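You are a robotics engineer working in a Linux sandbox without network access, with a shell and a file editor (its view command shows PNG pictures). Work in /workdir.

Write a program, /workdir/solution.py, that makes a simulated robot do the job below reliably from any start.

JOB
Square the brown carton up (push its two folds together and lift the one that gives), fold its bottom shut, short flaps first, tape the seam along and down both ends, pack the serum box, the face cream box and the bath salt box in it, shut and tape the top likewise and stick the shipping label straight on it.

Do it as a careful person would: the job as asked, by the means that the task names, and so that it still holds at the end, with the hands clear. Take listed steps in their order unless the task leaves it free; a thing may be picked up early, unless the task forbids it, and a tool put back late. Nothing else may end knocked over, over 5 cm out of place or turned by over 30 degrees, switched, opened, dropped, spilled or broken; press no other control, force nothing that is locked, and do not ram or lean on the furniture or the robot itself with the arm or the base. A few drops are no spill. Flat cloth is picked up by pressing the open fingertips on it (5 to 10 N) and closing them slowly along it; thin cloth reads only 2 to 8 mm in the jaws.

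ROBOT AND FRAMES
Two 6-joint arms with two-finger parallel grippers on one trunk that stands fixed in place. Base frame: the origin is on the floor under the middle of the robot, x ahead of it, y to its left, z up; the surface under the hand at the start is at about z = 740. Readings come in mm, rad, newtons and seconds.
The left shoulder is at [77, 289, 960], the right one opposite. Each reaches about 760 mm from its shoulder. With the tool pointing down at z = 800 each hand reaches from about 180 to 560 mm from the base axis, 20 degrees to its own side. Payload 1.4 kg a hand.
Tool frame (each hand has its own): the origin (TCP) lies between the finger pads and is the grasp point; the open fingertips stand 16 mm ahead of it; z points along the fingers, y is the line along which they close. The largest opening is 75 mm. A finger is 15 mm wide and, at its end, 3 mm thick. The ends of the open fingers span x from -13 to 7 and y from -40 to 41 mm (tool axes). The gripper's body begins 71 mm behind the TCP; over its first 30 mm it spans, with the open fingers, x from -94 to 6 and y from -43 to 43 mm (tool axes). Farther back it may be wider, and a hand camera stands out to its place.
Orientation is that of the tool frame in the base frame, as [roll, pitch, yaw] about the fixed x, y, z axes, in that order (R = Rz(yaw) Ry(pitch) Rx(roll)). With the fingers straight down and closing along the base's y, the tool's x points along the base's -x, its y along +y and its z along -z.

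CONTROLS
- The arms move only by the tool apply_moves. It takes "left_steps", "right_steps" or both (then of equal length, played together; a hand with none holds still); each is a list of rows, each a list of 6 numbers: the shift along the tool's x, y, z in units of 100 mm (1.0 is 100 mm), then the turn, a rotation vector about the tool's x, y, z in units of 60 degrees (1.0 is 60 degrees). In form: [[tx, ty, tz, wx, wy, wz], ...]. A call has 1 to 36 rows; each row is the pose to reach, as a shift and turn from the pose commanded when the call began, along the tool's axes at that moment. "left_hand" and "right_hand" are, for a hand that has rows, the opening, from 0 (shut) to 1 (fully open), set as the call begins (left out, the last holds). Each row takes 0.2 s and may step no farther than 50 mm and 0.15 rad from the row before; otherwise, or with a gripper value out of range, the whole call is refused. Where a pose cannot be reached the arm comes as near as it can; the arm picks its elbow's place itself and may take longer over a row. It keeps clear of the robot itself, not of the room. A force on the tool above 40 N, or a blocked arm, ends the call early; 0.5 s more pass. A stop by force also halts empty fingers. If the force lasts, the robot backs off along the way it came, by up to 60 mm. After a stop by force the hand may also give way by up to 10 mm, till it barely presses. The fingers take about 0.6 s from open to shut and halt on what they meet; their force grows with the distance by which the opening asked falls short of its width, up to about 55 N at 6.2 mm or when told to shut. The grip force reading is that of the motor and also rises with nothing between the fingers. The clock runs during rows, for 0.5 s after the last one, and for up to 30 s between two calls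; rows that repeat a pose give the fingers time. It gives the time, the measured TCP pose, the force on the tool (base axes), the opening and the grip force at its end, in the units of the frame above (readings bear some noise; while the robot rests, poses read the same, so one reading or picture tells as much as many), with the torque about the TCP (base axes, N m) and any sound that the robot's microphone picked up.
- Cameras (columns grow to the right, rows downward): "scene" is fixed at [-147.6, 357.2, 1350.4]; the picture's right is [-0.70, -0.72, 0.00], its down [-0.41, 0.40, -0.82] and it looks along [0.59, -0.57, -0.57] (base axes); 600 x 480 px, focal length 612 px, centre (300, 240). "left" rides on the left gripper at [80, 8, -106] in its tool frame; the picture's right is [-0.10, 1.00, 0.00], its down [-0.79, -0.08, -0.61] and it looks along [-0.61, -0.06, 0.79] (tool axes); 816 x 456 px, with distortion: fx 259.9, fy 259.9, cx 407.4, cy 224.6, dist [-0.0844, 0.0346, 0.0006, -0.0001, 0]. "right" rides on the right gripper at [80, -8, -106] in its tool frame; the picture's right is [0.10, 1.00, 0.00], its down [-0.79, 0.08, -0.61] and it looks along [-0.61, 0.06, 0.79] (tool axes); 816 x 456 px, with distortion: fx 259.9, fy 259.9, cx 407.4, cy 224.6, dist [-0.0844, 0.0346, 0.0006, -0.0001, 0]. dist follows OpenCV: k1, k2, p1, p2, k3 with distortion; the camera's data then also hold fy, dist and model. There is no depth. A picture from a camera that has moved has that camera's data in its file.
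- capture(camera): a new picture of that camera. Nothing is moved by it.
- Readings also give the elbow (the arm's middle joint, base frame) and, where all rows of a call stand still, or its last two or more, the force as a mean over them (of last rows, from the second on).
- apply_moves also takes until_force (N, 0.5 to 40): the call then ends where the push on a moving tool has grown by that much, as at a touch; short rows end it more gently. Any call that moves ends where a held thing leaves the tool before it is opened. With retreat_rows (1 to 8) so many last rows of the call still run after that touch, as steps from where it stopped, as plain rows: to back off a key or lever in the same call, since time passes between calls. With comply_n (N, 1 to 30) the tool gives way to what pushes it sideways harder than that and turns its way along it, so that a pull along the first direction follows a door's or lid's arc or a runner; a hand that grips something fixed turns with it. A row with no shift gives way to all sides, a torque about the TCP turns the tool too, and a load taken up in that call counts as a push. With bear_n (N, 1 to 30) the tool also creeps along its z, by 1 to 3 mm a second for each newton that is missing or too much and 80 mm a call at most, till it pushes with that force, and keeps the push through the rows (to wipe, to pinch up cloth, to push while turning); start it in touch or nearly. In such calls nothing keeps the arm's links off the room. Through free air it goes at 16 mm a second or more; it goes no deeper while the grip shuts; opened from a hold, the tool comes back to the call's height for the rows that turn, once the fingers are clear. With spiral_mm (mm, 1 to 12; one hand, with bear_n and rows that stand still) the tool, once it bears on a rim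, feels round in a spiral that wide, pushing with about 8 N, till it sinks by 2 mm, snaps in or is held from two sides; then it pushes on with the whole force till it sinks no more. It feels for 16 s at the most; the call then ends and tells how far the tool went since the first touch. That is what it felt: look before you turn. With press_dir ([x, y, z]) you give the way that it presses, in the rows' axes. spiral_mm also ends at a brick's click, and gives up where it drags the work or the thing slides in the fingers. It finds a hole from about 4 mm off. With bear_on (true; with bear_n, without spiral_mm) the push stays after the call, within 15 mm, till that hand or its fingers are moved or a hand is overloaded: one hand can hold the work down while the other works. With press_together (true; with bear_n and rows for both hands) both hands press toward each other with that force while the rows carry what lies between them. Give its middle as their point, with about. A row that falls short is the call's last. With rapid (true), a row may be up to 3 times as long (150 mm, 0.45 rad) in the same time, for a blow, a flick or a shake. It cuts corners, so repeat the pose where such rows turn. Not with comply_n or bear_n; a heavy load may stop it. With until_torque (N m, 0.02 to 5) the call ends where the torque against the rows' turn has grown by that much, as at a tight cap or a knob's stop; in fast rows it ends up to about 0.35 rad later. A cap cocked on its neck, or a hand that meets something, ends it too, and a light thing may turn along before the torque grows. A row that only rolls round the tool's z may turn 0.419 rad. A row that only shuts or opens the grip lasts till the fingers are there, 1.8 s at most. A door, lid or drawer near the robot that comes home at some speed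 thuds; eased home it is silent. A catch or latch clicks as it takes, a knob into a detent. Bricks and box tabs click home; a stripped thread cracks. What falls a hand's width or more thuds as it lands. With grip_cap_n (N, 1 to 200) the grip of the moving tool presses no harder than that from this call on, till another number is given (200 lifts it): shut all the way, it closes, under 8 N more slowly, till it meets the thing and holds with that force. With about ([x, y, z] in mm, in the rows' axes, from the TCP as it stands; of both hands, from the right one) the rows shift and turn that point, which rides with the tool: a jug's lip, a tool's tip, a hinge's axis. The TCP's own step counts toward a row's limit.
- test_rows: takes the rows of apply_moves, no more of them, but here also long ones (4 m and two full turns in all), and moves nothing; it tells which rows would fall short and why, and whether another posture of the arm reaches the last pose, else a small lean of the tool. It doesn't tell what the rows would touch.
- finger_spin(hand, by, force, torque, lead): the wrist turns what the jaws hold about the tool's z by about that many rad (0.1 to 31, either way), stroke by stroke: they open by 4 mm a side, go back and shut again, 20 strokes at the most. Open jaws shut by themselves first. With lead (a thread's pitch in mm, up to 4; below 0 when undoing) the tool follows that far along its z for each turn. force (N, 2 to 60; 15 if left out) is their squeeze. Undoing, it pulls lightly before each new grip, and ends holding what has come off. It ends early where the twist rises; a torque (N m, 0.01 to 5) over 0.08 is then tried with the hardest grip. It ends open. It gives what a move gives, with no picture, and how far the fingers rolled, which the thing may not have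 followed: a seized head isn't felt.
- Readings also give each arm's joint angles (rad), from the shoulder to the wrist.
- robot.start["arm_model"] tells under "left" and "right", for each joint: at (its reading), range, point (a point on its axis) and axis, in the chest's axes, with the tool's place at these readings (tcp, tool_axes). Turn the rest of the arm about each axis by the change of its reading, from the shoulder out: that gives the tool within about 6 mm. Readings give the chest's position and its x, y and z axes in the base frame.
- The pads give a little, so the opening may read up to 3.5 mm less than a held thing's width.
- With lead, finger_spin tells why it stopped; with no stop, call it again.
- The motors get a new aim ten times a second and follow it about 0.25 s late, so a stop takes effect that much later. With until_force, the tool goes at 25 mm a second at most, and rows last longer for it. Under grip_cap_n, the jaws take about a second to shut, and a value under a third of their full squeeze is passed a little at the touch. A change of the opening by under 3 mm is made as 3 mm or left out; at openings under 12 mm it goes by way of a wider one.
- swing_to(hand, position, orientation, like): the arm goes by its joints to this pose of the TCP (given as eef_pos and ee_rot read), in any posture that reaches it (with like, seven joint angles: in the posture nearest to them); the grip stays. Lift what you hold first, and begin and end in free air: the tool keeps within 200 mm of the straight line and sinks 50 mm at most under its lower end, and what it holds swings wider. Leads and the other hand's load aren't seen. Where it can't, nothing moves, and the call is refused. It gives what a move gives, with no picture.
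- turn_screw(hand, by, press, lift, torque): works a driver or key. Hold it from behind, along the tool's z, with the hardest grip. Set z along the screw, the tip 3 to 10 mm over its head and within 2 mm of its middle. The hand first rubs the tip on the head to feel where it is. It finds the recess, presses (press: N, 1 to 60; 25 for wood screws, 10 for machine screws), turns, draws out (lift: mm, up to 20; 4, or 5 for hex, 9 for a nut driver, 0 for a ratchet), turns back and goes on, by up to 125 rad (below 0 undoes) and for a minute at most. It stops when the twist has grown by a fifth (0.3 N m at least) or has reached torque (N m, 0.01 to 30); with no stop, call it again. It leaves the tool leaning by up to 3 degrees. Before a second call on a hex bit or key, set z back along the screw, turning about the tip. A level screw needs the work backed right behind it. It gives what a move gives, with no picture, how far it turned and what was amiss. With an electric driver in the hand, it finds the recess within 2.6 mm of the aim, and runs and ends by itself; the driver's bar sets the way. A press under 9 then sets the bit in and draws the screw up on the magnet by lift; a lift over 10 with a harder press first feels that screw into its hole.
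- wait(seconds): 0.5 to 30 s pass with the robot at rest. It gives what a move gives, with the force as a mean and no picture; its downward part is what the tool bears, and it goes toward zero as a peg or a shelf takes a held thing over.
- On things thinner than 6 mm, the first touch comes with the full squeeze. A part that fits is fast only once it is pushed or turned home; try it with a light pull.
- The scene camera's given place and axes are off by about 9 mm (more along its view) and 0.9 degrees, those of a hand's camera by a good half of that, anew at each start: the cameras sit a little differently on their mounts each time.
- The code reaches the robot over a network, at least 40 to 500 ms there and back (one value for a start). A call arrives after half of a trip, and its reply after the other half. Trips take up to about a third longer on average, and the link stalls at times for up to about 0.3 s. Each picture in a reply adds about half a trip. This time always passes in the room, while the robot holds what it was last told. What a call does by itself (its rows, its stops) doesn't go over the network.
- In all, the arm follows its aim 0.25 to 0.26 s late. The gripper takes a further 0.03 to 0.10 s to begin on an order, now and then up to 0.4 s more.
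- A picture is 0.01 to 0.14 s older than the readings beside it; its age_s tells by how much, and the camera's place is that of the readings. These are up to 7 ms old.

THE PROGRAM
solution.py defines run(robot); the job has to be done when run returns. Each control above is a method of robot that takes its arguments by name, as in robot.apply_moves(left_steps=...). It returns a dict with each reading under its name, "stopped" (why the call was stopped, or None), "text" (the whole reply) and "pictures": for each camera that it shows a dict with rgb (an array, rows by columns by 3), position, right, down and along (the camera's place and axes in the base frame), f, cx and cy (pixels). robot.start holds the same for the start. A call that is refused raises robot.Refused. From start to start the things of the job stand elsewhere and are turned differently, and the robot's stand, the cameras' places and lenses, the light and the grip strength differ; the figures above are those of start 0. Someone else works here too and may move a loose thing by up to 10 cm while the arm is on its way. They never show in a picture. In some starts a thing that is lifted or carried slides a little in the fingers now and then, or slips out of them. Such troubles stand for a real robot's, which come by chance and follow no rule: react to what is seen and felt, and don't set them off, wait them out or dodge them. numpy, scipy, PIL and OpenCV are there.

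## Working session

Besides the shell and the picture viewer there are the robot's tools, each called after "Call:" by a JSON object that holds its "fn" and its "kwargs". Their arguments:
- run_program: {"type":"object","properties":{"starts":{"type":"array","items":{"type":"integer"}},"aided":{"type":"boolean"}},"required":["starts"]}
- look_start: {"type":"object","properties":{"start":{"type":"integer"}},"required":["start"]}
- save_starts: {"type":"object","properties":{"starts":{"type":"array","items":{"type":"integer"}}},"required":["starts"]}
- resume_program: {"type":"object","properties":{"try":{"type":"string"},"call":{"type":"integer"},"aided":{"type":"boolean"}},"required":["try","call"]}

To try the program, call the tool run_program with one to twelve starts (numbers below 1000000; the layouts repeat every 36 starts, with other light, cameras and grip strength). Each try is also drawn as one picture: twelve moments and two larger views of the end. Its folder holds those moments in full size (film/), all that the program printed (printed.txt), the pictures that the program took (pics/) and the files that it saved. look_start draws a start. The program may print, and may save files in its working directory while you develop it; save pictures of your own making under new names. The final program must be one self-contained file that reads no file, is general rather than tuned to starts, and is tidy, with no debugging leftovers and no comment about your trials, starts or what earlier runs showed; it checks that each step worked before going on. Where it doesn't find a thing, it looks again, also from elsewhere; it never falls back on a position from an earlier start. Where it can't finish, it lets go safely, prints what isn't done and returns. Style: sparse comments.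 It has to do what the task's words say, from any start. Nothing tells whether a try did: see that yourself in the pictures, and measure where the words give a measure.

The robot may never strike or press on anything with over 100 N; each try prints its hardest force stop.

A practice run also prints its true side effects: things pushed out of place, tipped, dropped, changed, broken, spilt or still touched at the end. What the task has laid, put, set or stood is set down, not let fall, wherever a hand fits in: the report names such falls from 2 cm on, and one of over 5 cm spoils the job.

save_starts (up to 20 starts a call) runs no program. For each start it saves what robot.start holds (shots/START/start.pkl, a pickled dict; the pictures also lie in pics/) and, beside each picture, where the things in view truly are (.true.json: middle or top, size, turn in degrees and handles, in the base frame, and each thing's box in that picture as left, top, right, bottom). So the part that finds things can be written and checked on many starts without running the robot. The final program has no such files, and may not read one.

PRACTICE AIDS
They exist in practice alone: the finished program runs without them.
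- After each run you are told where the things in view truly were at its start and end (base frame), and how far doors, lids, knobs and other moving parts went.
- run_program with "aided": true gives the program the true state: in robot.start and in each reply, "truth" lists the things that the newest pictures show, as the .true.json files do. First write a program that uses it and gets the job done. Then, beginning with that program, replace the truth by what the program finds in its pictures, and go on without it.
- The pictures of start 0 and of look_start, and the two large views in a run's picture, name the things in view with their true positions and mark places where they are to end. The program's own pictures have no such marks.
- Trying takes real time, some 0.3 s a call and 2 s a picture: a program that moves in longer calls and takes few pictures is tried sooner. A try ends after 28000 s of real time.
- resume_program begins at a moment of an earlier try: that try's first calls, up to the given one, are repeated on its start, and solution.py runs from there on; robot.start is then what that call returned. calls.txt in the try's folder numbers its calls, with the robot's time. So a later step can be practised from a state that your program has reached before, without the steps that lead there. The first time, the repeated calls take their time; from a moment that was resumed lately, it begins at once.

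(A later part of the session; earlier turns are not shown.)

```bash
cd /workdir; cat lib/b4_carton.py lib/b5_look.py
```

```text
from b3_find import *


# ---------------------------------------------------------------- the carton

ON_FLAPS, ON_BOTTOM = TABLE + 177, TABLE + 103


class Carton:
    """The carton standing on the table. Its upper flaps are L, R (short) and F, B (long); 0 is upright, 90 shut."""

    period, patches = 180, ()
    spread = np.array([20.0, 20, 10, 3, 8, 8, 8, 8])

    def __init__(self, place, rim, **angles):
        self.rim, self.state = rim, np.r_[place[:3], 0.0, [angles.get(k, 0.0) for k in "LRFB"]]

    @property
    def state(self):
        return np.r_[self.centre, self.yaw, self.shear, [self.angle[k] for k in "LRFB"]]

    @state.setter
    def state(self, p):
        self.centre, self.yaw, self.shear, self.angle = np.array(p[:2], float), p[2], p[3], dict(zip("LRFB", p[4:]))
        self.u, self.v, self.across = heading(self.yaw), heading(self.yaw + 90), heading(self.yaw + 90 - self.shear)

    def at(self, state):
        other = copy.copy(self)
        other.state = state
        return other

    def variants(self):
        """The carton as it may be if the last step has gone otherwise."""
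        usual = np.array([(0, 0, -6, -6), (90, 90, -10, -10), (90, 90, -10, 42), (90, 90, 42, 42), (90, 90, 90, 90)])
        misses = np.abs(usual - self.state[4:]).sum(1)
        return [self.at(np.r_[self.state[:3], 0, usual[i]]) for i in np.argsort(misses)[:4] if misses[i] > 25]

    def point(self, u, v, up=0.0):
        return np.r_[self.centre, self.rim + up] + u * self.u + v * self.v

    def hinge(self, name):
        """Middle of the hinge, the way out, and half the hinge's length."""
        sign = 1 if name in "RB" else -1
        if name in "LR":
            return self.point(111.7 * sign, 0, -4), sign * heading(self.yaw - self.shear), 73
        return self.point(0, 0) + 76.7 * sign * self.across, sign * self.v, 110

    def flap_axes(self, name, angle):
        """Direction from the hinge to the free edge, and the outer normal."""
        out, a = self.hinge(name)[1], np.radians(np.asarray(angle, float))[..., None]
        return np.cos(a) * Z - np.sin(a) * out, np.cos(a) * out + np.sin(a) * Z

    def flap(self, name, angle=None):
        at, _, half = self.hinge(name)
        d, n = self.flap_axes(name, self.angle[name] if angle is None else angle)
        return box(at + 37.5 * d, frame(n, d), [37.5, half, 2])

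    def flap_grasp(self, name, angle, along, radius, skew, flip):
        """Tool poses that pinch a long flap; at a skew of 0 they come over its edge, at -90 from its end at L."""
        (d, n), s = self.flap_axes(name, angle), np.radians(skew)[:, None]
        z = -np.cos(s) * d - np.sin(s) * self.u
        at = self.hinge(name)[0] + np.multiply.outer(along, self.u) + np.multiply.outer(radius, d)
        return pose(at, frame(z, flip[:, None] * np.cross(n, z)))

    def wall(self, name):
        at, out, half = self.hinge(name)
        height = (at[2] - TABLE) / 2
        return box(at - height * Z, frame(out, Z), [height, half + 2, 2])

    def parts(self, but=""):
        return [self.wall(k) for k in "LRFB"] + [self.flap(k) for k in "LRFB" if k not in but]

    def bulk(self):
        top = self.rim + 75 * max(np.cos(np.radians(min(self.angle[k], 90))) for k in "LRFB")
        return [box(np.r_[self.centre, (top + TABLE) / 2], rot(Z, self.yaw), [113.5, 78.5, (top - TABLE) / 2])] + \
            [self.flap(k) for k in "LRFB" if self.angle[k] < -4]

    def model(self, p):
        c, edges = self.at(p), []
        for k in "FB" if min(self.angle["F"], self.angle["B"]) > 75 else "LRFB":
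            at, out, half = c.hinge(k)
            d, n = c.flap_axes(k, c.angle[k])
            a, b = (at + 0.5 * n + s * (half - 2) * np.cross(Z, out) for s in (-1, 1))
            edges += [[a + 76 * d, b + 76 * d], [a + 6 * d, a + 76 * d], [b + 6 * d, b + 76 * d]]
            if self.angle[k] > 25:
                edges.append([a + out, b + out])
        feet = np.array([c.point(0, 0, TABLE + 1 - c.rim) + 113 * a * c.u + 78 * b * c.across for a, b in ((1, 1), (1, -1), (-1, -1), (-1, 1))])
        return np.r_[edges, loop(feet), np.stack([feet, feet + (c.rim - TABLE - 4) * Z], 1)], c.parts()


class Lying(Carton):
    """The carton on its wall F, with its upper flaps toward the robot. Its centre is that of this wall."""

    def variants(self):
        return [self.at(np.r_[self.state[:3], shear, 0, 0, 0, 0]) for shear in (0, 18, 36, 54) if self.rim == ON_FLAPS and abs(shear - self.shear) > 8]

    def bulk(self):
        depth = self.rim - TABLE - 50.5
        lean = 78 * np.sin(np.radians(self.shear))
        return [box(np.r_[self.centre, TABLE + 79] + (depth - 126) / 2 * self.v + lean * self.u, rot(Z, self.yaw),
                    [113.5 + abs(lean), (depth + 126) / 2, 79])]

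    def model(self, p):
        laid = pose(78.5 * heading(90 - p[3])[[0, 2, 1]], rot(X, 90)) @ pose([0, 0, 50.5 - self.rim])
        return carried(placed(p) @ laid, *super().model(np.r_[0, 0, 0, p[3:]]))


def support(views, edges, solids, others):
    """How much the pictures speak for a model's edges."""
    P, D, _ = pieces(edges)
    total = 0.0
    for v in views:
        seen = v.shows(P, others, solids)
        if seen.any():
            at, normal, worth = v.edges_near(P[seen], D[seen], 5)
            miss = dot(v.project(P[seen]) - at, normal) * np.linalg.norm(P[seen] - v.eye, axis=1) / v.K[0, 0]
            total += (np.minimum(worth / 0.4, 1) * np.exp(-0.5 * (miss / 2.5) ** 2) - 0.3).sum()
    return total


def follow(views, carton, span, turn, others=()):
    """The carton as the pictures show it near its last state, the share of its edges that was found, and their number."""
    last = carton.state
    starts = [last] + [p for p, _ in search(views, carton, last, span, turn)]
    p = max((fit(views, carton.model, p, carton.spread, others, (12, 8, 5)) for p in starts), key=lambda f: f[1])[0]
    for i in range(3, 8):
        tried = np.tile(p, (32, 1))
        tried[:, i] = p[i] + np.arange(-16, 16) if i == 3 else np.arange(-26, 100, 4)
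        p = max([p, *tried], key=lambda q: support(views, *carton.model(q), others) - min(0.08 * abs(q[i] - p[i]), 4))
    carton = carton.at(p)
    p, share, count = fit(views, carton.model, p, carton.spread, others, (8, 6, 5, 3.5))
    return carton.at(p), share, count
from b4_carton import *


# ---------------------------------------------------------------- looking

SIGHTLINES = orientations(-Z, 60, 10)
GAZES = frame([[0, -0.45, 1]] + [[s * x, y, 1] for x, y in ((0.4, -0.35), (0.75, -0.2), (0.9, 0.05)) for s in (-1, 1)], X)
UNSEEN = [box([600, 0, TABLE], np.eye(3), [430, 1200, 100]), box([900, 0, 900], np.eye(3), [280, 1200, 200])]


def is_sure(name, share, count, score):
    return count > 8 and share > 0.38 and score > (0.22 if name == "flat carton" else 0.6)


def strayed(p, last, period=360):
    return np.linalg.norm(p[:2] - last[:2]) + 1.5 * abs(wrap(p[2] - last[2], period))


class Finder(Mover):
    def __init__(self, robot):
        super().__init__(robot)
        self.places, self.clutter, self.carton, self.edge = {}, [], None, 150.0

    def things(self, *but):
        return self.clutter + [outline(name, p) for name, p in self.places.items() if name not in but]

    def room(self, *but):
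        return TOP + self.things(*but)

    def around(self, *but):
        return self.room(*but) + (self.carton.bulk() if self.carton else [])

    def reach(self, hand, T, opening=None):
        """One hand goes to T while the other makes way."""
        self.travel(self.around(), {} if opening is None else {hand: opening}, **{hand: T, OTHER[hand]: resting_pose(OTHER[hand])})

    def look(self, *hands):
        return [View(self.call("capture", camera=h)["pictures"][h], self.arms[h], self.arms[OTHER[h]]) for h in hands]

    def survey(self):
        """Looks the table over with both hands, calibrates the arms on these pictures and finds the things."""
        views = [View(self.robot.start["pictures"][h], self.arms[h], self.arms[OTHER[h]]) for h in HANDS]
        for q in SURVEY:
            self.travel(UNSEEN, **{h: fk(h, q) for h in HANDS})
            views += self.look(*HANDS)
        calibration = Calibration(views)
        calibration.solve()
        calibration.apply()
        balance(views)
        found = {name: find(views, name, [450, -150, 0], (260, 560), 180) for name in SHAPES}
        cloud = calibration.apply(levelling(views, {name: f[0] for name, f in found.items() if name != "label" and f[1] > 0.25}))
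        found = {name: find(views, name, f[0], 15, 5) for name, f in found.items()}
        self.places = {name: f[0] for name, f in found.items()}
        self.edge = front_edge(views)
        self.clutter = clutter(views, cloud, self.things(), self.edge)
        self.surveyed(found, views)  #D
        for name, (_, *marks) in found.items():
            if not is_sure(name, *marks):
                self.locate(name)

    def viewpoint(self, hand, points, other, rise, swing):
        """A pose from which the hand's camera sees the points past its shut fingers, from rise degrees up."""
        arm, middle = self.arms[hand], points.mean(0)
        lens = View(self.robot.start["pictures"][hand], arm, None, 0.0)
        far = 1.7 * np.linalg.norm(points - middle, axis=1).max() + 60
        cameras = np.concatenate([pose(middle - k * far * SIGHTLINES[:, :, 2], SIGHTLINES @ gaze.T) for k in (0.8, 1.0, 1.25) for gaze in GAZES])
        w = Ways(arm, (cameras @ inv(arm.mount))[:, None])
        T = cameras[w.index]
        seen = pick_pixels(cv2.erode(lens.free, np.ones((15, 15))), lens.pixels((points - T[:, None, :3, 3]) @ T[:, :3, :3])).mean(1)
        wanted = heading(bearing(root(hand) - middle) + swing * SIDE[hand]) * np.cos(np.radians(rise)) + np.sin(np.radians(rise)) * Z
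        side = T[:, :3, 3] - middle
        w.bonus += 4 * seen + 5 * unit(side) @ wanted - np.linalg.norm(side, axis=1) / far
        w.margins["reach"] = w.margins["reach"] + 0.4
        w.margins["other"] = (ball_gap(w.prune(1500).balls[:, 0], other) - 30) / 45
        return w.clear("room", self.around(), 35).best()[0]

    def sight(self, points, hands=HANDS, rise=62.0, swing=0.0):
        """Pictures of the points, taken from above."""
        goals = {h: resting_pose(h) for h in HANDS}
        for h in hands:
            other = self.arms[OTHER[h]]
            goals[h] = self.viewpoint(h, points, other.balls(other.solve(goals[other.hand])[0], 0.0), rise, swing)
        self.travel(self.around(), dict.fromkeys(hands, 0), **goals)
        return self.look(*hands)

    def spot(self, name, views, span, turn=180):
        """Whether the pictures show a thing near its last place; if so, its place is renewed."""
        p, *marks = find(views, name, self.places[name], span, turn, self.carton.bulk() if self.carton else ())
        p, marks = self.spotted(name, views, span, turn, p, marks)  #D
        if is_sure(name, *marks):
            self.places[name] = p
        return is_sure(name, *marks)

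    def glimpse(self, name, *hands):
        """Whether hands that are close to a thing see it in its place."""
        views = self.look(*hands)
        p, *marks = find(views, name, self.places[name], 50, 14, self.carton.bulk() if self.carton else ())
        self.spotted(name, views, 50, 14, p, marks, True)  #D
        there = strayed(p, self.places[name], SHAPES[name].period) < 20 and marks[0] > 0.4
        if there and name != "flat carton":
            self.places[name] = p
        return there

    def locate(self, name):
        y = self.places[name][1]
        hands = HANDS if abs(y) < 350 else ["left" if y > 0 else "right"]
        for span, rise, swing in ((130, 68, 0), (200, 75, 60), (400, 55, -40)):
            if self.spot(name, self.sight(corners(*outline(name, self.places[name]), span / 3), hands, rise, swing), span):
                return self.places[name]
        raise Failed(f"the {name} is not to be seen")

    def approach(self, name, go, hands, slack=12.0):
        """Goes to a thing and makes sure that it still lies there."""
        last = self.places[name]
        go()
        if not self.glimpse(name, *hands):
            if strayed(self.locate(name), last, SHAPES[name].period) > slack:
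                raise Moved(f"the {name} has moved")
            go()

    def likeliest(self, views, guesses, span, turn):
        fits = []
        for guess in guesses:
            fits.append(follow(views, guess, span, turn, self.things()))
            if fits[-1][1] > 0.7:
                break
        return self.tracked(views, span, turn, fits)  #D
        return max(fits, key=lambda f: f[1])

    def track(self, *others):
        """Renews the carton's state; others are further ways in which it may have come to rest."""
        c, views = self.carton, []
        for span, turn, rise, swing, least in ((110, 25, 62, 0, 0.58), (140, 45, 70, 50, 0.54), (200, 90, 52, -30, 0.48)):
            views += self.sight(corners(*c.bulk()[0], span / 5), HANDS, rise, swing)
            found, share, count = self.likeliest(views, [c, *others, *c.variants()], span, turn)
            if share > least and count > 40:
                self.carton = found
                return
        raise Failed("the carton is not to be seen")

    def approach_carton(self, go, hands):
        """Goes to the carton and makes sure that it still stands there."""
        c = self.carton
        go()
        views = self.look(*hands)
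        p, share, count = fit(views, c.model, c.state, c.spread, self.things(), (8, 5, 3.5))
        self.confirmed(views, p, share, count)  #D
        if count > 12 and (share < 0.42 or count > 25 and strayed(p, c.state) > 14):
            self.track()
            if strayed(self.carton.state, c.state) > 9:
                raise Moved("the carton has moved")
            self.carton = c
            go()

    def withdraw(self):
        """Takes the empty hands back from whatever they touch."""
        free = [arm for arm in self.arms.values() if not len(arm.held)]
        for back in (0, 45):
            with contextlib.suppress(Stopped):
                goals = {arm.hand: arm.at @ pose([0, 0, -back]) for arm in free}
                goals = {h: shifted(T, 0.4 * back * Z) for h, T in goals.items() if self.arms[h].solve(shifted(T, 0.4 * back * Z))[1] > 0.02}
                grips = {arm.hand: min(arm.opening + 14, 75) for arm in free if not back}
                if goals or grips:
                    self.go(mm=15, rows=3, grips=grips, options=dict(grip_cap_n=200), **goals)

    def persist(self, act, review, done=None, tries=4):
        """Repeats act, and after it review, until done (or until act runs through)."""
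        for _ in range(tries):
            if done and done():
                return
            try:
                act()
                if not done:
                    return
            except Moved as why:
                trace('MOVED', str(why))  #D
                continue
            except Failed as why:
                trace('RETRY', str(why))  #D
                self.withdraw()
            try:
                review()
            except Stopped as why:
                trace('AGAIN', str(why))  #D
                self.withdraw()
                review()
        if not (done and done()):
            raise Failed("it did not work in several tries")
```

```bash
cd /workdir; cat lib/h_square.py lib/c_flaps.py
```

```text
from g_pack import *


# ---------------------------------------------------------------- squaring the carton up

FLAT_MIDDLE = pose([75, 0, 0])
FLAT_BALLS = ground_balls(-110, 260, -126, 126)
RISING_ANGLES = np.array([0.0, 30, 60, 99])
# The fold's angle and the push on it, along and down. Past upright, only the push down keeps the carton from sliding.
CREASING = np.array([[80, 3.2, 1.5], [90, 2.8, 4], [99, 1.9, 7.5], [108, 1, 7], [117, 0.3, 6.5], [126, 0, 6], [136, 0, 6.5]])
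OVER = np.array([14.0, 0, 56])


def backing_poses():
    """The left fingertips on the table at the near fold, in the flat carton's frame."""
    tilt, pitch, twist = grid_of((32, 40), (0, 12), (-15, 0, 15)).T
    R = rot(Z, twist) @ rot(X, pitch) @ rot(Y, -tilt) @ frame(-Z, -Y)
    return touching(np.array([[-134.0, 0, 35], [-112, 0, 0]]), Z, R[:, None]), -0.01 * (tilt + pitch + np.abs(twist))


FOLD_TURNS = grid_of((0, 12, 24, 34), (-12, 0, 12))
AT_FOLD = (rot(Z, FOLD_TURNS[:, 1]) @ rot(X, FOLD_TURNS[:, 0]))[:, None] @ frame(-Z, -Y)


def lifting_poses(angles):
    """The shut right fingertips at the far fold as it rises."""
    a = np.radians(angles)
    tips = np.c_[112 + 150 * np.cos(a) + np.interp(angles, [0, 15], [0, 3]), 0 * a, np.maximum(150 * np.sin(a) - 2.5, 2)]
    return touching(tips, Z, np.broadcast_to(AT_FOLD, (len(AT_FOLD), len(a), 3, 3)))


def straddling_poses(angles):
    """The open right hand astride that fold, one finger behind it and one on top."""
    a, R = np.radians(angles), rot(Y, 18) @ AT_FOLD
    behind = np.c_[114 + 150 * np.cos(a) - 23 / np.tan(np.maximum(a, 1.25)), 0 * a, 150 * np.sin(a) - 19]
    outer = np.sign(R[..., :1, 1]) * R[..., 1]
    return touching(behind - 37.5 * outer, Z, np.broadcast_to(R, (len(R), len(a), 3, 3)))


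def between(a, b, steps):
    """Places of the flat carton on its way from a to each of b, turning about its middle."""
    a, b = (np.r_["-1", p[..., :2] + 75 * heading(p[..., 2])[..., :2], p[..., 2:]] for p in (a, b))
    P = a + np.linspace(0, 1, steps)[:, None] * (b - a)[..., None, :]
    return P - 75 * heading(P[..., 2])


class Squarer(Packer):
    def square_ways(self, places, *but):
        ways = []
        rising = np.concatenate([lifting_poses(RISING_ANGLES), shifted(straddling_poses(np.array([26.0, 80, 136])), np.outer([1, 0, 0], OVER))], 1)
        for arm, (local, bonus) in ((self.left, backing_poses()), (self.right, (rising, -0.01 * np.abs(FOLD_TURNS).sum(1)))):
            T = (placed(places)[..., None, None, :, :] @ local).reshape(-1, local.shape[1], 4, 4)
            w = Ways(arm, T, 0.0, len(T))
            w.bonus, w.size = bonus[w.index % len(local)], len(local)
            ways.append(w.clear("room", self.things("flat carton", *but), 20, slice(2)))
        return ways

    def flat_margins(self, P, *but):
        """How well the carton can be squared up at each of these places."""
        support = np.minimum(P[:, 0] - 85, np.minimum(P[:, 0] - 135 * heading(P[:, 2])[:, 0], P[:, 0] + 200 * heading(P[:, 2])[:, 0]) - 10)
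        room = clearance(moved_balls(placed(P), ground_balls(-175, 100, -126, 126, 55)), self.things("flat carton", *but))
        return np.min([w.by_group(len(P), w.size) for w in self.square_ways(P, *but)] + [1 + (support - self.edge) / 30, room / 15], 0)

    def tip_margin(self, p, *but):
        return self.tip_ways(p, ON_FLAPS, "flat carton", *but).margin() + 0.2

    def flat_place(self):
        """The best place for squaring the carton up and tipping it, and its margin."""
        now, best = self.places["flat carton"], np.array([480.0, -240, -82])
        for steps in (grid_of(range(-50, 51, 25), range(-125, 151, 25), range(-16, 17, 8)), grid_of(*[range(-16, 17, 8)] * 2, range(-6, 7, 3))):
            P = np.r_[[now], best + steps]
            path = moved_balls(placed(between(now, P, 5)), FLAT_BALLS)
            gaps = clearance(path, self.things(*MOVABLE))
            margin = np.minimum(self.flat_margins(P, *SIZES), 1 + np.min(gaps - np.minimum(gaps[:, :1], 20), 1) / 18)
            in_the_way = sum(clearance(path, [outline(name, self.places[name])]).min(1) < 10 for name in SIZES)
            in_the_way += sum(np.linalg.norm(P[:, :2] - 170 * heading(P[:, 2])[:, :2] - self.places[name][:2], axis=1) < 105 for name in SIZES)
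            cost = 0.03 * in_the_way + np.linalg.norm((P - now) * [1, 1, 2], axis=1) / 2000 + np.abs(P[:, 2] + 75) / 400
            cost[0] -= 0.15
            short = np.argsort(cost - np.minimum(margin, 1.05))[:40]
            margin[short] = np.minimum(margin[short], [self.tip_margin(p, *SIZES) for p in P[short]])
            i = short[np.argmin((cost - np.minimum(margin, 1.05))[short])]
            best = P[i]
        trace('flat', now, best, margin[i])  #D
        return best, margin[i]

    def drag_ways(self, hand, path, spots):
        points = [(placed(path) @ np.r_[u, v, 11, 1])[:, :3] for u, v in spots]
        w = Ways(self.arms[hand], np.concatenate([fingertip_paths(p, np.tile(Z, (len(p), 1)), facing=0.6) for p in points]))
        w.bonus -= 0.8 * w.T[:, 0, 2, 2]
        return w.clear("room", self.things("flat carton"), 20).slope([outline("flat carton", p) for p in path], range(len(path)), 0.1)

    def drag(self, goal):
        """Slides the flat carton under the fingertips: with both hands, which turns it too, or else with the right."""
        now = self.places["flat carton"]
        path = between(now, goal, 4)
        ways = [self.drag_ways("left", path, [(-75, -25), (-75, 25), (-30, 0)]), self.drag_ways("right", path, [(225, 0), (170, 0)])]
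        if min(w.margin() for w in ways) > 0.35:
            paths = dict(zip(HANDS, best_pair(*ways, (0, -1))))
        else:
            path = between(now, path[-1] + 75 * (heading(goal[2]) - heading(now[2])) + (now - goal) * Z, 4)
            paths = dict(right=self.drag_ways("right", path, [(75, 0)]).best())
        above = {"left": resting_pose("left"), **{h: shifted(T[0], 45 * Z) for h, T in paths.items()}}
        self.approach("flat carton", lambda: self.travel(self.around(), dict.fromkeys(paths, 0), **above), list(paths), 25)
        self.go(mm=12, rows=3, **{h: [T[0], (T[0], -6 * Z)] for h, T in paths.items()})
        pull = {h: 2 * unit(T[-1][:3, 3] - T[0][:3, 3] + 1e-3) for h, T in paths.items()}
        self.go(mm=14, hold=2, **{h: [(K, pull[h] - 6 * Z) for K in T[1:-1]] + [(T[-1], -6 * Z)] for h, T in paths.items()})
        self.show('dragged')  #D
        self.places["flat carton"] = path[-1]
        self.go(rows=2, **{h: [T[-1], shifted(T[-1], 45 * Z)] for h, T in paths.items()})

    def arrange(self):
        """Makes room: the gun and the boxes go aside, and the flat carton to where both hands reach its folds."""
        self.leftmost = max(self.places[name][1] for name in SIZES)
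        self.gun_home = self.places["gun"]
        self.move_gun(self.parking())
        self.choose_stand()
        (goal, margin), now = self.flat_place(), self.places["flat carton"]
        zone = lambda p, middle, half: (placed(p) @ pose([*middle, 0]), np.array([*half, 60.0]))
        zones = [zone(goal, (-160, 0), (88, 95)), zone(goal, (50, 0), (225, 140)), zone(self.stand, (0, 0), (150, 115)),
                 zone(self.lying_place(*MOVABLE), (0, -32), (150, 130))]
        self.clear_away(zones + [zone(p, (75, 0), (193, 134)) for p in between(now, goal, 5)[1:]])

        def well_placed():
            p = self.places["flat carton"]
            return np.linalg.norm((p - goal) * [1, 1, 2]) < 9 or min(self.flat_margins(p[None])[0], self.tip_margin(p)) > min(0.7, 0.6 * margin)

        self.persist(lambda: self.drag(goal), lambda: self.locate("flat carton"), well_placed, 5)

    def crack(self, back, lifted, u):
        """Pushes the folds together in short shoves, ever harder, until the far one gives and rises along its arc."""
        fold = pose(self.right.at[:3, 3], lifted(0)[:3, :3])
        slip = (fold[:3, 3] - lifted(0)[:3, 3]) @ u * u
        backing = lambda force: (back, force * u - (4 + force / 8) * Z)
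        shove = lambda force, lift: (shifted(fold, lift * Z), (0.5 + force * lift / 370) * Z - force * u)
        self.go(rows=2, left=[backing(8), backing(13)], right=[shove(8, 8), shove(13, 18)])
        for peak in (26, 30, 33):
            steps = [(0.75 * peak, 22), (peak, 27), (peak, 33), (12, 38)]
            self.go(mm=20, left=[backing(force) for force, _ in steps] + [backing(5), backing(4)],
                    right=[shove(*step) for step in steps] + [(shifted(lifted(a), slip), self.raising(a, u, 4.5)) for a in (24, 40)])
            self.show(f'shove {peak}')  #D
            behind = (self.right.at[:3, 3] - self.right.goal[:3, 3]) @ u
            if behind < -16:
                raise Failed("the fingers slip off the fold")
            if behind < 18:
                return slip
            self.go(rows=3, left=backing(13), right=shove(13, 18))
        self.go(rows=2, left=[backing(5)], right=[shove(5, 0), fold])
        raise Failed("the folds do not give")

    @staticmethod
    def raising(angle, u, force):
        return -force * unit(u * (220 + 150 * np.cos(np.radians(angle))) + 150 * np.sin(np.radians(angle)) * Z)

    def square(self):
        """Pushes the two folds together, lifts the far one and takes it past upright, since the creases spring back."""
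        flat = self.carton is None
        place, first = (self.places["flat carton"], 0.0) if flat else (self.carton.state[:3], 90 - self.carton.shear)
        F, u = placed(place), heading(place[2])
        left, right = self.square_ways(place[None])
        above, back = left.best()
        right.best()
        lifted, astride = (lambda angle, poses=poses: F @ poses(np.array([angle], float))[right.index[0], 0] for poses in (lifting_poses, straddling_poses))
        over = lambda: shifted(astride(max(first - 10, 12)), spun(F, OVER))
        near = dict(left=above, right=shifted(lifted(0), 24 * u + 35 * Z) if flat else over())
        go = lambda: self.travel(self.around(), dict(left=0, right=0 if flat else 75), **near)
        self.approach("flat carton", go, HANDS, 7) if flat else self.approach_carton(go, HANDS)
        self.go(mm=12, left=[shifted(back, -22 * u), (shifted(back, -22 * u), -4 * Z)], right=shifted(near["right"], -35 * flat * Z))
        if flat:
            self.go(rows=4, hold=1, left=(back, 4 * u - 5 * Z), right=(lifted(0), -5 * u))
            self.show('touch')  #D
            back = pose(self.left.at[:3, 3], back[:3, :3])
            F, first = shifted(F, self.crack(back, lifted, u)), 36.0
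            self.carton = Lying(np.r_[F[:2, 3], place[2]], ON_FLAPS)
            del self.places["flat carton"]
            self.go(left=(back, 2 * u - 4 * Z), right=[(lifted(a), self.raising(a, u, 3)) for a in (55, 70, 85, 99)] +
                    [shifted(lifted(a), 6 * u) for a in (85, 70, 55, 42)] + [shifted(lifted(first), 25 * u), over()])
        self.go(rows=2, grips=dict(right=75), left=(back, 2 * u - 4 * Z), right=[over(), shifted(over(), -OVER[2] * Z)])
        self.show('astride')  #D
        keys = [(astride(angle), -along * u - down * Z) for angle, along, down in CREASING]
        self.go(mm=20, right=[(astride(a), self.raising(a, u, 2.5)) for a in np.arange(max(first - 8, 14), 75, 12)] + [k for k in keys[:3]])
        self.show('99')  #D
        self.go(left=[shifted(back, 10 * Z - 10 * u), shifted(back, 70 * Z - 55 * u), shifted(back, 150 * Z - 130 * u)])
        self.go(mm=14, hold=1, right=keys[3:])
        self.show('136')  #D
        self.call("wait", seconds=self.creasing)
        self.creasing += 8
        self.go(mm=20, right=[(T, 0.6 * force) for T, force in keys[-2:2:-1]] + [astride(97), shifted(astride(92), 20 * u + 55 * Z)])

    def track_squared(self):
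        c = self.carton
        if c is None:
            return self.locate("flat carton")
        views = self.sight(corners(*c.bulk()[0], 25))
        self.carton, share, _ = self.likeliest(views, [c, *c.variants()], 80, 15)
        if share < 0.58:
            self.places["flat carton"], self.carton = c.state[:3], None
            if not self.spot("flat carton", views, 130, 30):
                self.carton = Lying(self.places.pop("flat carton"), ON_FLAPS)
                self.track()

    def square_up(self):
        self.arrange()
        self.creasing = 9.0
        self.persist(self.square, self.track_squared, lambda: self.carton and self.carton.shear < 4)
        self.stand_up()
from b5_look import *


# ---------------------------------------------------------------- the flaps

FOLDER = dict(L="left", B="left", R="right", F="right")
LONG_ANGLES = np.array([20.0, 45, 65, 84])
# Radius, angle, push and the share of the flap's first angle. In turn one finger backs its flap low down while the other bends its own.
SPREADING = dict(F=np.array([(94, 0, 0, 1), (62, 6, 0, 1), (62, -32, 6, 0), (62, -32, 6, 0), (62, -4, 0, 0), (38, -2, 0, 0), (38, -24, 6, 0),
                             (38, -24, 6, 0), (38, 2, 0, 0)]),
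                 B=np.array([(94, 0, 0, 1), (38, 10, 0, 1), (38, -12, 6, 1), (38, -12, 6, 1), (38, 6, 0, 1), (62, 4, 0, 1), (62, -32, 6, 0),
                             (62, -32, 6, 0), (62, -2, 0, 0)]))
SHORT_ANGLES = np.array([0.0, 25, 50, 75, 100, 128])


class Folder(Finder):
    def shift_ways(self, hand, name, c, goal):
        grid = np.r_[grid_of((-30, 0, 30), (48,), (-30, -15, 0, 15, 30), (1, -1)), grid_of((-101,), (56,), (-90, -70, -50), (1, -1))]
        start, end = (one.flap_grasp(name, c.angle[name], *grid.T) for one in (c, goal))
        w = Ways(self.arms[hand], np.stack([start @ pose([0, 0, -58]), start, end, end @ pose([0, 0, -58])], 1), 30)
        w.bonus -= 0.005 * (np.abs(grid[:, 0]) + np.abs(grid[:, 2]))[w.index]
        return w.clear("carton", c.parts(name), 12, [0, 1]).clear("room", self.room(), 25)

    def shift(self):
        """Slides the standing carton to its place by one of its long flaps."""
        c = self.carton
        w = max((self.shift_ways(h, k, c, Carton(self.stand, c.rim)) for h in HANDS for k in "FB"), key=lambda w: w.score()[0])
        hand, T = w.arm.hand, w.best()
        self.approach_carton(lambda: self.reach(hand, T[0], 36), [hand])
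        self.go(mm=15, **{hand: T[1]})
        self.grip(hand, 25, 4)
        self.go(mm=10, rad=0.05, hold=1, **{hand: [shifted(T[1], 4 * Z), shifted(T[2], 4 * Z), T[2]]})
        self.show('shifted')  #D
        c.state = np.r_[self.stand, c.state[3:]]
        self.ungrip(hand, 36, 2)
        self.go(mm=22, **{hand: T[3]})

    def centre(self, margin=lambda c: 1.0):
        """Shifts the carton back to its stand if it has strayed far, or to where the arms have little margin."""
        def fine():
            off = strayed(self.carton.state, self.stand) + 1.5 * abs(self.carton.yaw - self.stand[2])
            return off < 14 or off < 48 and margin(self.carton) > 0.25

        self.persist(self.shift, self.track, fine)

    def reach_flaps(self, opening, goals):
        grips, goals = dict.fromkeys(HANDS, opening), {FOLDER[k]: T for k, T in goals.items()}
        self.approach_carton(lambda: self.travel(self.around(), grips, **goals), HANDS)

    def spread(self):
        """Bends both long flaps outward, so that the short ones pass between them."""
        c, ways = self.carton, {}
        for name, keys in SPREADING.items():
            (at, out, _), first = c.hinge(name), max(c.angle[name], 0.0)
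            radius, angles = keys[:, :1], keys[:, 1] + first * keys[:, 3]
            d, n = c.flap_axes(name, angles)
            T = fingertip_paths(at + radius * d - 2 * n, -n, facing=-0.45)
            T[:, 0, :3, 3] -= (12 + 0.3 * first) * out
            pushing = np.flatnonzero(keys[:, 2])
            w = Ways(self.arms[FOLDER[name]], T).slope([c.flap(name, a) for a in angles[pushing]], pushing, 0.2)
            ways[name] = w.clear("carton", c.parts(name), 15).clear("room", self.room(), 25)
        paths = dict(zip("BF", best_pair(ways["B"], ways["F"], (0, 1, 4))))
        self.reach_flaps(0, {k: T[0] for k, T in paths.items()})
        self.go(mm=11, rows=2, **{FOLDER[k]: list(zip(T, SPREADING[k][:, 2:3] * c.hinge(k)[1])) for k, T in paths.items()})
        self.show('spread')  #D
        self.go(**{FOLDER[k]: T[0] for k, T in paths.items()})
        c.angle.update(F=-14.0, B=-14.0)

    def short_ways(self, c):
        grid = grid_of((-12, 0, 12, 24, 36), (-8, 0, 8, 16), (-12, -6, 0, 6, 12), (-14, 0, 14), (-34, -24))
        first, final, pitch, twist, aside = grid.T
        ways = []
        for name in "LR":
            at, out, _ = c.hinge(name)
            d, n = c.flap_axes(name, SHORT_ANGLES)
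            lean = first[:, None] + (final - first)[:, None] * SHORT_ANGLES / SHORT_ANGLES[-1]
            R = rot(Z, twist)[:, None] @ rot(np.cross(Z, out), lean) @ rot(out, pitch)[:, None] @ frame(-Z, -c.across)
            outward = np.sign(R[0, 0, :, 1] @ out)
            tips = np.tile(at + 55 * d + 3.5 * n, (len(grid), 1, 1))
            tips[:, -1] = at - 15 * out - 38 * Z - 29 * outward * R[:, -1, :, 1]
            w = Ways(self.arms[FOLDER[name]], pose(tips + aside[:, None, None] * c.across - R @ (TIP - 39 * outward * Y), R), 75)
            w.bonus -= 0.01 * (np.abs(twist) + np.abs(final) + 2 * np.maximum(-first, 0))[w.index]
            ways.append(w.clear("flaps", [c.flap(k, -12) for k in "FB"], 14).clear("room", self.room(), 25, [0, -1]))
        return ways

    def fold_short(self):
        """Each open hand bends a short flap in with its inner finger, then pinches it toward its wall."""
        c = self.carton
        paths = dict(zip("LR", best_pair(*self.short_ways(c), (-3, -2))))
        normals = {k: c.flap_axes(k, SHORT_ANGLES)[1] for k in paths}
        push = np.interp(SHORT_ANGLES, [0, 25, 100, 128], [0, 3.2, 4.2, 3.5])[:, None]
        self.reach_flaps(75, {k: shifted(T[0], 22 * normals[k][0]) for k, T in paths.items()})
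        self.go(mm=12, **{FOLDER[k]: list(zip(T, -push * normals[k])) + [(T[-1], -2 * Z)] for k, T in paths.items()})
        self.show('in')  #D
        self.go(grips=dict.fromkeys(HANDS, 17), hold=5, options=dict(grip_cap_n=200))
        self.show('pinched')  #D
        c.angle.update({k: 91.0 if self.arms[FOLDER[k]].opening < 28 else 72.0 for k in paths})
        self.go(grips=dict.fromkeys(HANDS, 75), hold=2)
        self.go(**{FOLDER[k]: [T[-2], shifted(T[1], 40 * Z)] for k, T in paths.items()})

    def long_ways(self, c, name):
        """The left hand takes a long flap by its near end and rolls it in."""
        tilt, flip = grid_of((4, 8, 12, 16, 22, 30), (1, -1)).T
        angles = np.r_[c.angle[name], np.maximum(LONG_ANGLES, c.angle[name] + 2)]
        T = np.stack([c.flap_grasp(name, a, -103, 61, tilt - 90, flip) for a in angles], 1)
        w = Ways(self.left, np.concatenate([T[:, :1] @ pose([0, 0, -50]), T], 1), 4)
        w.margins["reach"] = w.margins["reach"] + 0.7
        return w.clear("flap", [c.flap("F" if name == "B" else "B")], 20).clear("room", self.room(), 25)

    def fold_long(self, name):
        """Creases a long flap; the hand bears down on it, so that the carton neither slides nor tips."""
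        c = self.carton
        near, *T = self.long_ways(c, name).best()
        self.approach_carton(lambda: self.reach("left", near, 36), ["left"])
        self.go(mm=15, left=T[0])
        self.grip("left", 45, 3)
        self.show('flap held')  #D
        with contextlib.suppress(Stopped):
            self.go(mm=12, rad=0.1, left=[(T[0], -6 * Z)] + [(K, -11 * Z) for K in T[1:]])
            self.call("wait", seconds=5)
        self.show('creased')  #D
        self.go(mm=12, left=[(T[-2], -6 * Z), (T[-3], -2 * Z)])
        c.angle[name] = 44.0
        self.ungrip("left", 24, 1, left=T[-3])
        self.go(mm=20, left=T[-3] @ pose([0, 0, -50]))

    def folded(self, names, least):
        return min(self.carton.angle[k] for k in names) > least

    def open_wide(self):
        def act():
            self.centre()
            self.spread()

        self.persist(act, self.track, lambda: max(self.carton.angle[k] for k in "FB") < -3)

    def fold_flaps(self):
        def short():
            self.open_wide()
            self.centre(lambda c: min(w.margin() for w in self.short_ways(c)))
            self.fold_short()

        def long(name):
            self.centre(lambda c: self.long_ways(c, name).margin())
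            self.fold_long(name)

        self.persist(short, self.track, lambda: self.folded("LR", 82))
        for name in "BF":
            self.persist(lambda: long(name), self.track, lambda: self.folded(name, 36))
```

```bash
cd /workdir; cat lib/d_tape.py lib/f_turn.py
```

```text
from c_flaps import *


# ---------------------------------------------------------------- the tape gun

ROLLER = np.array([141.5, -50.5, 29.0])
GUN_BALLS = np.array([[141.5, -50.5, 29, 24], [118, -26, 29, 26], [-45, -17, 29, 21], [-90, -17, 29, 21], [-138, -17, 29, 21]] +
                     [[*(26 * heading(a) + [36.5, 9, 29]), 32] for a in range(0, 360, 72)])
# The roller's way in legs of (along the carton, height over the rim, pitch of the handle, push along, push down).
TAPE_RUN = dict(near=[(160, -68, 85, 0, 0)],
                up=[(131, -66, 85, 0, 0), (125.5, -62, 85, -4, -0.5), (125.5, -58, 85, -5, -1), (125.5, -5, 85, -4.5, -1)],
                over=[(124, 9, 85, -3, -1.5), (119, 18, 85, -1, -1), (106, 18, 85, -0.5, 0), (100, 15, 85, -0.5, 5), (45, 15, 88, -0.5, 8)],
                along=[(-30, 15, 68, 0, 8), (-65, 15, 54, 0, 8), (-100, 15, 42, 0, 7), (-110, 15, 40, 0, 5), (-120, 15, 39, -1, 2.5), (-132, 13, 38, -1, 0)],
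                off=[(-133, -8, 37, 0, 0)],
                down=[(-125.5, -10, 37, 4.5, 0.5), (-125.5, -13, 37, 4.5, 0.5), (-125.5, -66, 37, 4.5, 0.5)],
                cut=[(-125.5, up, pitch, 4.5, 0.5) for up, pitch in ((-69, 49), (-70, 55), (-69, 59), (-66, 62), (-62, 65))],
                away=[(-165, -50, 55, 0, 0), (-170, 25, 60, 0, 0)])


def gun_grasp(flipped=1, along=-55.0, tilt=15.0, lean=0.0):
    return pose(np.multiply.outer(along, X) + [0, -17, 22], rot(X, lean) @ rot(Y, -tilt) @ frame(-Z, -X) @ rot(Z, 180 * flipped))


def moved_balls(T, balls):
    points = T[..., None, :3, 3] + spun(T[..., None, :, :], balls[:, :3])
    return np.concatenate([points, np.broadcast_to(balls[:, 3:], points.shape[:-1] + (1,))], -1)


TAPING = gun_grasp()
HOLDING = 12.0
CARRYING = grid_of((0, 1), (-55, -80), (0, 15, 30), (0, -12, -24))


class Taper(Folder):
    def carry_ways(self, places):
        """Ways to grasp the gun where it lies and to let it go at each of the places."""
        up, down = placed(self.places["gun"]) @ gun_grasp(*CARRYING.T), placed(places)[:, None] @ gun_grasp(*CARRYING.T[:3])
        T = np.stack(np.broadcast_arrays(up, down), 2).reshape(-1, 2, 4, 4)
        w = Ways(self.right, np.concatenate([T, T @ pose([0, 0, -70])], 1), 46, len(T))
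        w.bonus = -0.5 * np.abs(dot(w.T[:, 0, :3, 2], heading(self.places["gun"][2])) - 0.2) + 0.04 * CARRYING[w.index % len(CARRYING), 3]
        return w.clear("room", self.things("gun", "flat carton"), 20)

    def parking(self):
        """A place for the gun, away from the work, where the hand can take it the way that it tapes."""
        now = self.places["gun"]
        P = grid_of(np.arange(max(self.edge + 75, 330), 540, 30), np.arange(now[1] - 80, -520, 30), range(0, 80, 10))
        T = placed(P) @ TAPING
        w = Ways(self.right, np.stack([T, T @ pose([0, 0, -70])], 1), 46, len(P)).clear("room", self.things("gun", "flat carton"), 20)
        balls = moved_balls(placed(P), GUN_BALLS)
        margin = np.min([w.by_group(len(P), 1), self.carry_ways(P).by_group(len(P), len(CARRYING)), clearance(balls, self.things("gun")) / 20], 0)
        best = np.argmax(np.minimum(margin, 1.1) - 0.002 * np.maximum((balls[..., 1] + balls[..., 3]).max(1), -640) + 0.05 * np.minimum(margin, 2))
        trace('parking', P[best], margin[best])  #D
        return P[best]

    def return_gun(self):
        """Puts the gun back where it lay, or as near to there as the hand reaches."""
        steps = grid_of((0, -14, -26), (0, 14, 26), (0, -9, -18, 9))
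        steps = steps[np.linalg.norm(steps[:, :2], axis=1) < 32]
        margin = self.carry_ways(self.gun_home + steps).by_group(len(steps), len(CARRYING))
        self.move_gun(self.gun_home + steps[np.argmax(np.minimum(margin, 0.8) - np.linalg.norm(steps, axis=1) / 100)])

    def take_gun(self, *style):
        grasp, at = gun_grasp(*style[:3]), lambda: placed(self.places["gun"]) @ gun_grasp(*style)
        self.approach("gun", lambda: self.reach("right", at() @ pose([0, 0, -70]), 46), ["right"], 18)
        T, D = at(), inv(grasp)
        self.go(mm=20, right=[T @ pose([0, 0, -45]), T])
        width = self.grip("right", 200, 3)
        self.show('gun gripped')  #D
        if not 15 < width < 28:
            raise Failed("the gun is not in the hand")
        self.grasp, self.gun_place = grasp, self.places.pop("gun")
        self.right.hold(moved_balls(D, GUN_BALLS), 5.0, put(D, [10, 0, 25]), put(D, ROLLER))
        self.right.width = 24.0
        self.go(mm=25, right=shifted(T, 80 * Z))

    def put_gun(self, place):
        T = placed(place) @ self.grasp
        self.travel(self.around(), right=shifted(T, 70 * Z))
        self.go(mm=14, hold=1, right=[shifted(T, 12 * Z), (T, -2 * Z)])
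        self.right.release()
        self.places["gun"] = place
        self.go(rows=2, right=T)
        self.go(grips=dict(right=46), hold=2)
        self.go(right=T @ pose([0, 0, -70]))

    def drop_check(self):
        """After a mishap with the gun: lays it down, or finds it if it has left the hand."""
        if len(self.right.held) and self.right.opening > 15:
            return self.put_gun(self.gun_place)
        if len(self.right.held):
            gun = self.right.at @ inv(self.grasp)
            self.places["gun"] = np.r_[gun[:2, 3], bearing(gun[:3, 0])]
            self.right.release()
            self.withdraw()
        self.locate("gun")

    def move_gun(self, place):
        def act():
            w = self.carry_ways(place[None])
            w.best()
            self.take_gun(*CARRYING[w.index[0]])
            self.put_gun(place)

        def review():
            if len(self.right.held) or not self.glimpse("gun", "right"):
                self.drop_check()

        there = lambda p: np.linalg.norm(p[:2] - place[:2]) < 18 and abs(wrap(p[2] - place[2])) < 7
        self.persist(act, review, lambda: there(self.places["gun"]))

    def off_the_run(self, w, key, run):
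        """Scores the left hand's ways by their distance from the gun and from the right arm."""
        T, forces = (np.array(part) for part in zip(*run))
        told = self.left.told(w.T[:, key], -HOLDING * Z)
        w.margins["arm"] = (np.min([ball_gap(told, one) for one in self.right.told(T, forces)], 0) - 36) / 18
        w.margins["gun"] = (np.min([ball_gap(w.balls[:, key], one) for one in moved_balls(T @ inv(TAPING), GUN_BALLS)], 0) - 5) / 22
        return w.clear("room", self.room(), 25)

    def hold_ways(self, c, run):
        """Where the left hand can press both long flaps down, a finger on each."""
        flip, lean, side, twist = grid_of((1, -1), (10, 20, 30, 40, 50), (-6, 0, 6), (-12, 0, 12)).T
        R = rot(Z, twist) @ rot(-c.v, lean) @ rot(c.u, side) @ frame(-Z, flip[:, None] * c.u)
        w = Ways(self.left, pose(c.point(-68, 0) + np.array([62, 20, 4])[:, None] * Z - (R @ TIP)[:, None], R[:, None]), 30)
        w.bonus -= (0.04 * np.abs(side) + 0.02 * np.abs(twist) + 0.015 * lean)[w.index]
        return self.off_the_run(w, 2, run["up"] + run["over"])

    def beside_ways(self, c, run):
        """Where the left hand can press on the far flap while the gun passes."""
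        spots = [c.point(u, v, 3)[None] for u in (-45, -15, 15) for v in (56, 63)]
        w = Ways(self.left, np.concatenate([fingertip_paths(p, Z[None], facing=0.45) for p in spots]), 0.0, 2000)
        w.bonus += -0.5 * w.T[:, 0, 2, 2] - 0.003 * np.abs((w.T[:, 0, :3, 3] - c.point(0, 0)) @ c.u)
        return self.off_the_run(w.slope([c.flap("B", 90)], [0]), 0, run["over"][-1:] + run["along"] + run["down"] + run["cut"])

    def tape_margin(self, c):
        run = self.tape_run(c)
        reach = self.right.solve(np.array([T for leg in run.values() for T, _ in leg]))[1].min()
        return min(reach / 0.4, self.beside_ways(c, run).margin() - 0.25)

    def tape_run(self, c):
        def key(u, up, pitch, along, down):
            R = frame(-c.v, np.cos(np.radians(pitch)) * c.u - np.sin(np.radians(pitch)) * Z)
            return pose(c.point(u, 0, up - 1) - R @ ROLLER, R) @ TAPING, along * c.u - down * Z

        return {name: [key(*k) for k in leg] for name, leg in TAPE_RUN.items()}

    def lay_tape(self):
        """While the left hand holds the flaps shut, the gun rolls up one end wall, along the seam and down the other."""
        c = self.carton
        run = self.tape_run(c)
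        (above, halfway, down), (press,) = self.hold_ways(c, run).best(), self.beside_ways(c, run).best()
        self.approach_carton(lambda: self.travel(self.around(), dict(left=75), left=above), ["left"])
        self.go(mm=10, left=[(blend(above, halfway, 0.5), NO_FORCE), (halfway, -7 * Z)])
        self.show('halfway')  #D
        self.go(rows=3, grips=dict(left=26), left=(down, -13 * Z))
        self.show('held')  #D
        if self.left.at[2, 3] > down[2, 3] + 12:
            raise Failed("the flaps do not go down")
        c.angle.update(F=90.0, B=90.0)
        self.travel(self.around(), right=run["near"][0][0])
        self.heard = ""
        for leg in ("up", "over"):
            self.go(mm=10, right=run[leg])
            self.roller(leg)  #D
        if "rip" not in self.heard:
            raise Failed("the tape does not take")
        self.go(mm=14, left=[down, shifted(down, 30 * Z)])
        self.go(grips=dict(left=0), left=shifted(press, 30 * Z))
        self.go(mm=12, rows=3, left=[press, (press, -HOLDING * Z)])
        self.show('beside')  #D
        for leg in ("along", "off", "down"):
            self.go(mm=10, right=run[leg])
            self.roller(leg)  #D
        for T, force in run["cut"] + [(T, 1.8 * force) for T, force in run["cut"][1:]]:
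            if self.heard.endswith("snap"):
                break
            self.go(right=(T, force))
            self.roller('cut')  #D
        if not self.heard.endswith("snap"):
            raise Failed("the tape is not cut")
        self.go(mm=14, right=run["away"])
        self.go(left=[press, shifted(press, 35 * Z)])
        self.taped = True

    def tape(self):
        def act():
            if not len(self.right.held):
                self.centre(self.tape_margin)
                T = placed(self.places["gun"]) @ TAPING
                if self.right.solve(np.array([T, T @ pose([0, 0, -70])]))[1].min() < 0.08:
                    self.move_gun(self.parking())
                self.take_gun()
            self.lay_tape()
            self.put_gun(self.gun_place)

        def review():
            if len(self.right.held) or not self.glimpse("gun", "right"):
                self.back_off()
                self.drop_check()
            self.track()

        self.taped = False
        self.persist(act, review, lambda: self.taped and self.folded("FB", 80))

    def back_off(self):
        """Takes the gun straight up and off the carton."""
        if len(self.right.held) and self.right.opening > 15:
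            at = self.right.at
            off = put(at, self.right.lever) - self.carton.point(0, 0, -150)
            with contextlib.suppress(Stopped):
                self.go(mm=12, right=[at, shifted(at, 45 * unit(off))])
from d_tape import *


# ---------------------------------------------------------------- turning and shifting the carton

MOVABLE = ("flat carton", *SIZES)
CORNERS = np.array([[x, y, z] for x in (-113.5, 113.5) for y in (-78.5, 78.5) for z in (-54, 126)])
# Places of the standing carton at which both arms can fold and tape it, the handiest first.
STANDS = np.array([[466, -220, -53], [460, -235, -55], [450, -250, -57], [440, -265, -58], [428, -280, -60.0]])


def rolled(yaw, roll):
    """The carton's axes; at a roll of 90 it stands bottom up, at 180 it lies open to the robot."""
    return rot(heading(yaw), -roll) @ np.column_stack([heading(yaw), -Z, heading(yaw + 90)])


def resting(corners, R):
    return TABLE - (corners @ R.T)[:, 2].min()


def ground_balls(u0, u1, v0, v1, up=10.0):
    """Small spheres along the outline of a rectangle."""
    P = pieces(rectangle(u0, u1, v0, v1, up))[0]
    return np.c_[P, np.full(len(P), 5.0)]


class Turner(Taper):
    def choose_stand(self):
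        gap = clearance(moved_balls(placed(STANDS), ground_balls(-114, 114, -79, 79)), self.things(*MOVABLE))
        self.stand = STANDS[np.argmax(np.minimum(gap, 50) - 3 * np.arange(len(STANDS)))]
        trace('stand', self.stand, gap)  #D

    def tip_ways(self, place, rim, *but):
        """The hand's way from the upper flap of the lying carton: through the air, and then about the carton's foot."""
        grid = grid_of((8, 16, 24, 34), range(-45, 46, 15), (1, -1), (-15, 0, 15))
        first, skew, flip, aside = grid[grid[:, 1] * grid[:, 2] >= -15].T
        foot = np.array([0, -78.5, TABLE + 50 - rim])
        start, end = (np.r_[(p[:2] + (rolled(p[2], roll) @ foot)[:2]), p[2]] for p, roll in ((place, 180), (self.stand, 270)))
        keys = []
        for roll, bend, share, lift in ((0, 0, 0, 0), (0, 0.7 * first, 0, 0), (first + 2, 0, 0.1, 22), (38 + first / 4, 0, 0.65, 32), (56, 0, 1, 20),
                                        (62, 0, 1, -1), (77, -4, 1, -1), (90, -10, 1, -1)):
            x, y, yaw = start + (end - start) * share
            K, D, H = (rolled(yaw, 180 + a + 0 * first) for a in (roll, roll + bend, np.maximum(roll + bend, first)))
            R = rot(H[:, :, 1], skew) @ frame(-H[:, :, 2], -flip[:, None] * H[:, :, 0])
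            T = pose([x, y, TABLE + lift] + K @ ([0, 76.75, 50.5] - foot) + 58 * D[:, :, 2] + aside[:, None] * K[:, :, 0], R)
            keys += [T] if keys else [T @ pose([0, 0, -55]), T]
        w = Ways(self.right, np.stack(keys, 1), 40)
        w.bonus -= (0.015 * first + 0.005 * np.abs(skew) + 0.005 * np.abs(aside))[w.index]
        return w.clear("room", self.room(*but), 25)

    def tip_up(self):
        """Takes the lying carton by its upper flap and stands it up, that flap on top."""
        c = self.carton
        T = self.tip_ways(c.state[:3], c.rim).best()
        self.approach_carton(lambda: self.reach("right", T[0], 46), ["right"])
        self.go(mm=15, right=T[1])
        self.grip("right", 30, 1, rows=3, right=T[1:3])
        self.show('gripped')  #D
        self.go(mm=16, rad=0.08, hold=1, right=[(K, f * Z) for K, f in zip(T[3:], (1.5, 1.5, 1.5, 0, -1, -3))])
        self.show('stands')  #D
        self.carton = Carton(self.stand, c.rim)
        self.ungrip("right", 40, 3, right=T[-1])
        self.go(mm=20, right=T[-1] @ pose([0, 0, -65]))

    def lying_place(self, *but):
        """Where the carton can be laid down and taken up again."""
        P = grid_of(np.arange(max(self.edge + 135, 440), 545, 20), np.arange(-300, -110, 30), (-90, -78, -65))
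        margin = np.minimum(clearance(moved_balls(placed(P), ground_balls(-125, 125, -140, 75)), self.things(*but)) / 30, 1.2)
        cost = np.linalg.norm(P - self.stand, axis=1) / 500
        for i in np.flatnonzero(margin > 0.5 * margin.max()):
            margin[i] = min(margin[i], self.tip_ways(P[i], ON_BOTTOM, *but).margin())
        trace('lying', P[np.argmax(margin - cost)], margin[np.argmax(margin - cost)])  #D
        return P[np.argmax(margin - cost)]

    def lay_over(self, place, squeeze=5.0):
        """Pinches both end walls and rolls the carton away from the robot onto its side."""
        c, pivot, yaw = self.carton, np.array([0.0, 50.0, 6.0]), place[2]
        end = place[:2] + (rolled(yaw, 180) @ pivot)[:2]
        stages = [(c.centre + (rolled(c.yaw, 90) @ pivot)[:2], c.yaw, 90, 0)]
        stages += [(end + s * heading(yaw + 90)[:2], yaw, roll, push)
                   for roll, s, push in ((90, -105, 0), (108, -105, 0.3), (128, -58, 1), (150, 8, 1), (165, 12, 0.3), (180, 0, 0.3))]
        P = np.array([np.r_[p, resting(CORNERS - pivot, rolled(y, roll))] for p, y, roll, _ in stages])
        yaws, rolls, push = np.array([s[1:] for s in stages], float).T
        walls = [box(p + rolled(y, r) @ ([0, 0, 36] - pivot), rolled(y, r), [113.5, 85, 95]) for p, y, r in zip(P, yaws, rolls)]
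        along = np.interp(rolls, [90, 140, 180], [-0.6, 0.4, 0])
        turns = np.array([rot(Z, k * (yaws - yaw)) @ rot(heading(yaw), -a * along) for k in (1, 0.6) for a in (0, 20, 40)])
        paths, out = {}, {h: -SIDE[h] * heading(yaws) for h in HANDS}
        for h, n in out.items():
            w = Ways(self.arms[h], fingertip_paths(P + 113.5 * n, n, turns, 0.2))
            w.margins["corner"] = np.abs(dot(w.T[..., :3, 1], n)).min(1) / 0.4
            w.bonus += 0.6 * rotvec(w.T[:, 1, :3, :3] @ np.swapaxes(w.T[:, 3, :3, :3], 1, 2)) @ heading(yaw)
            paths[h] = w.slope(walls, range(len(P))).clear("room", self.room(), 20).best()
        near = {h: shifted(T[0], 30 * out[h][0]) for h, T in paths.items()}
        self.approach_carton(lambda: self.travel(self.around(), dict.fromkeys(HANDS, 0), **near), HANDS)
        self.go(mm=12, **{h: shifted(T[0], 3 * out[h][0]) for h, T in paths.items()})
        keys = {h: [(T, -squeeze * n - p * Z) for T, n, p in zip(paths[h], out[h], push)] for h in HANDS}
        self.go(rows=4, hold=1, **{h: k[0] for h, k in keys.items()})
        self.show('pinch')  #D
        self.carton = Lying(place, ON_BOTTOM)
        self.go(mm=16, hold=1, **{h: k[1:] for h, k in keys.items()})
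        self.show('lying')  #D
        self.go(rows=3, **{h: [T[-1], shifted(T[-1], 30 * out[h][-1] + 10 * Z)] for h, T in paths.items()})

    def stand_up(self):
        lying = self.carton
        self.persist(self.tip_up, lambda: self.track(lying), lambda: not isinstance(self.carton, Lying))

    def turn_over(self):
        standing, place = self.carton, self.lying_place()
        self.persist(lambda: self.lay_over(place), lambda: self.track(standing), lambda: isinstance(self.carton, Lying))
        self.stand_up()
```

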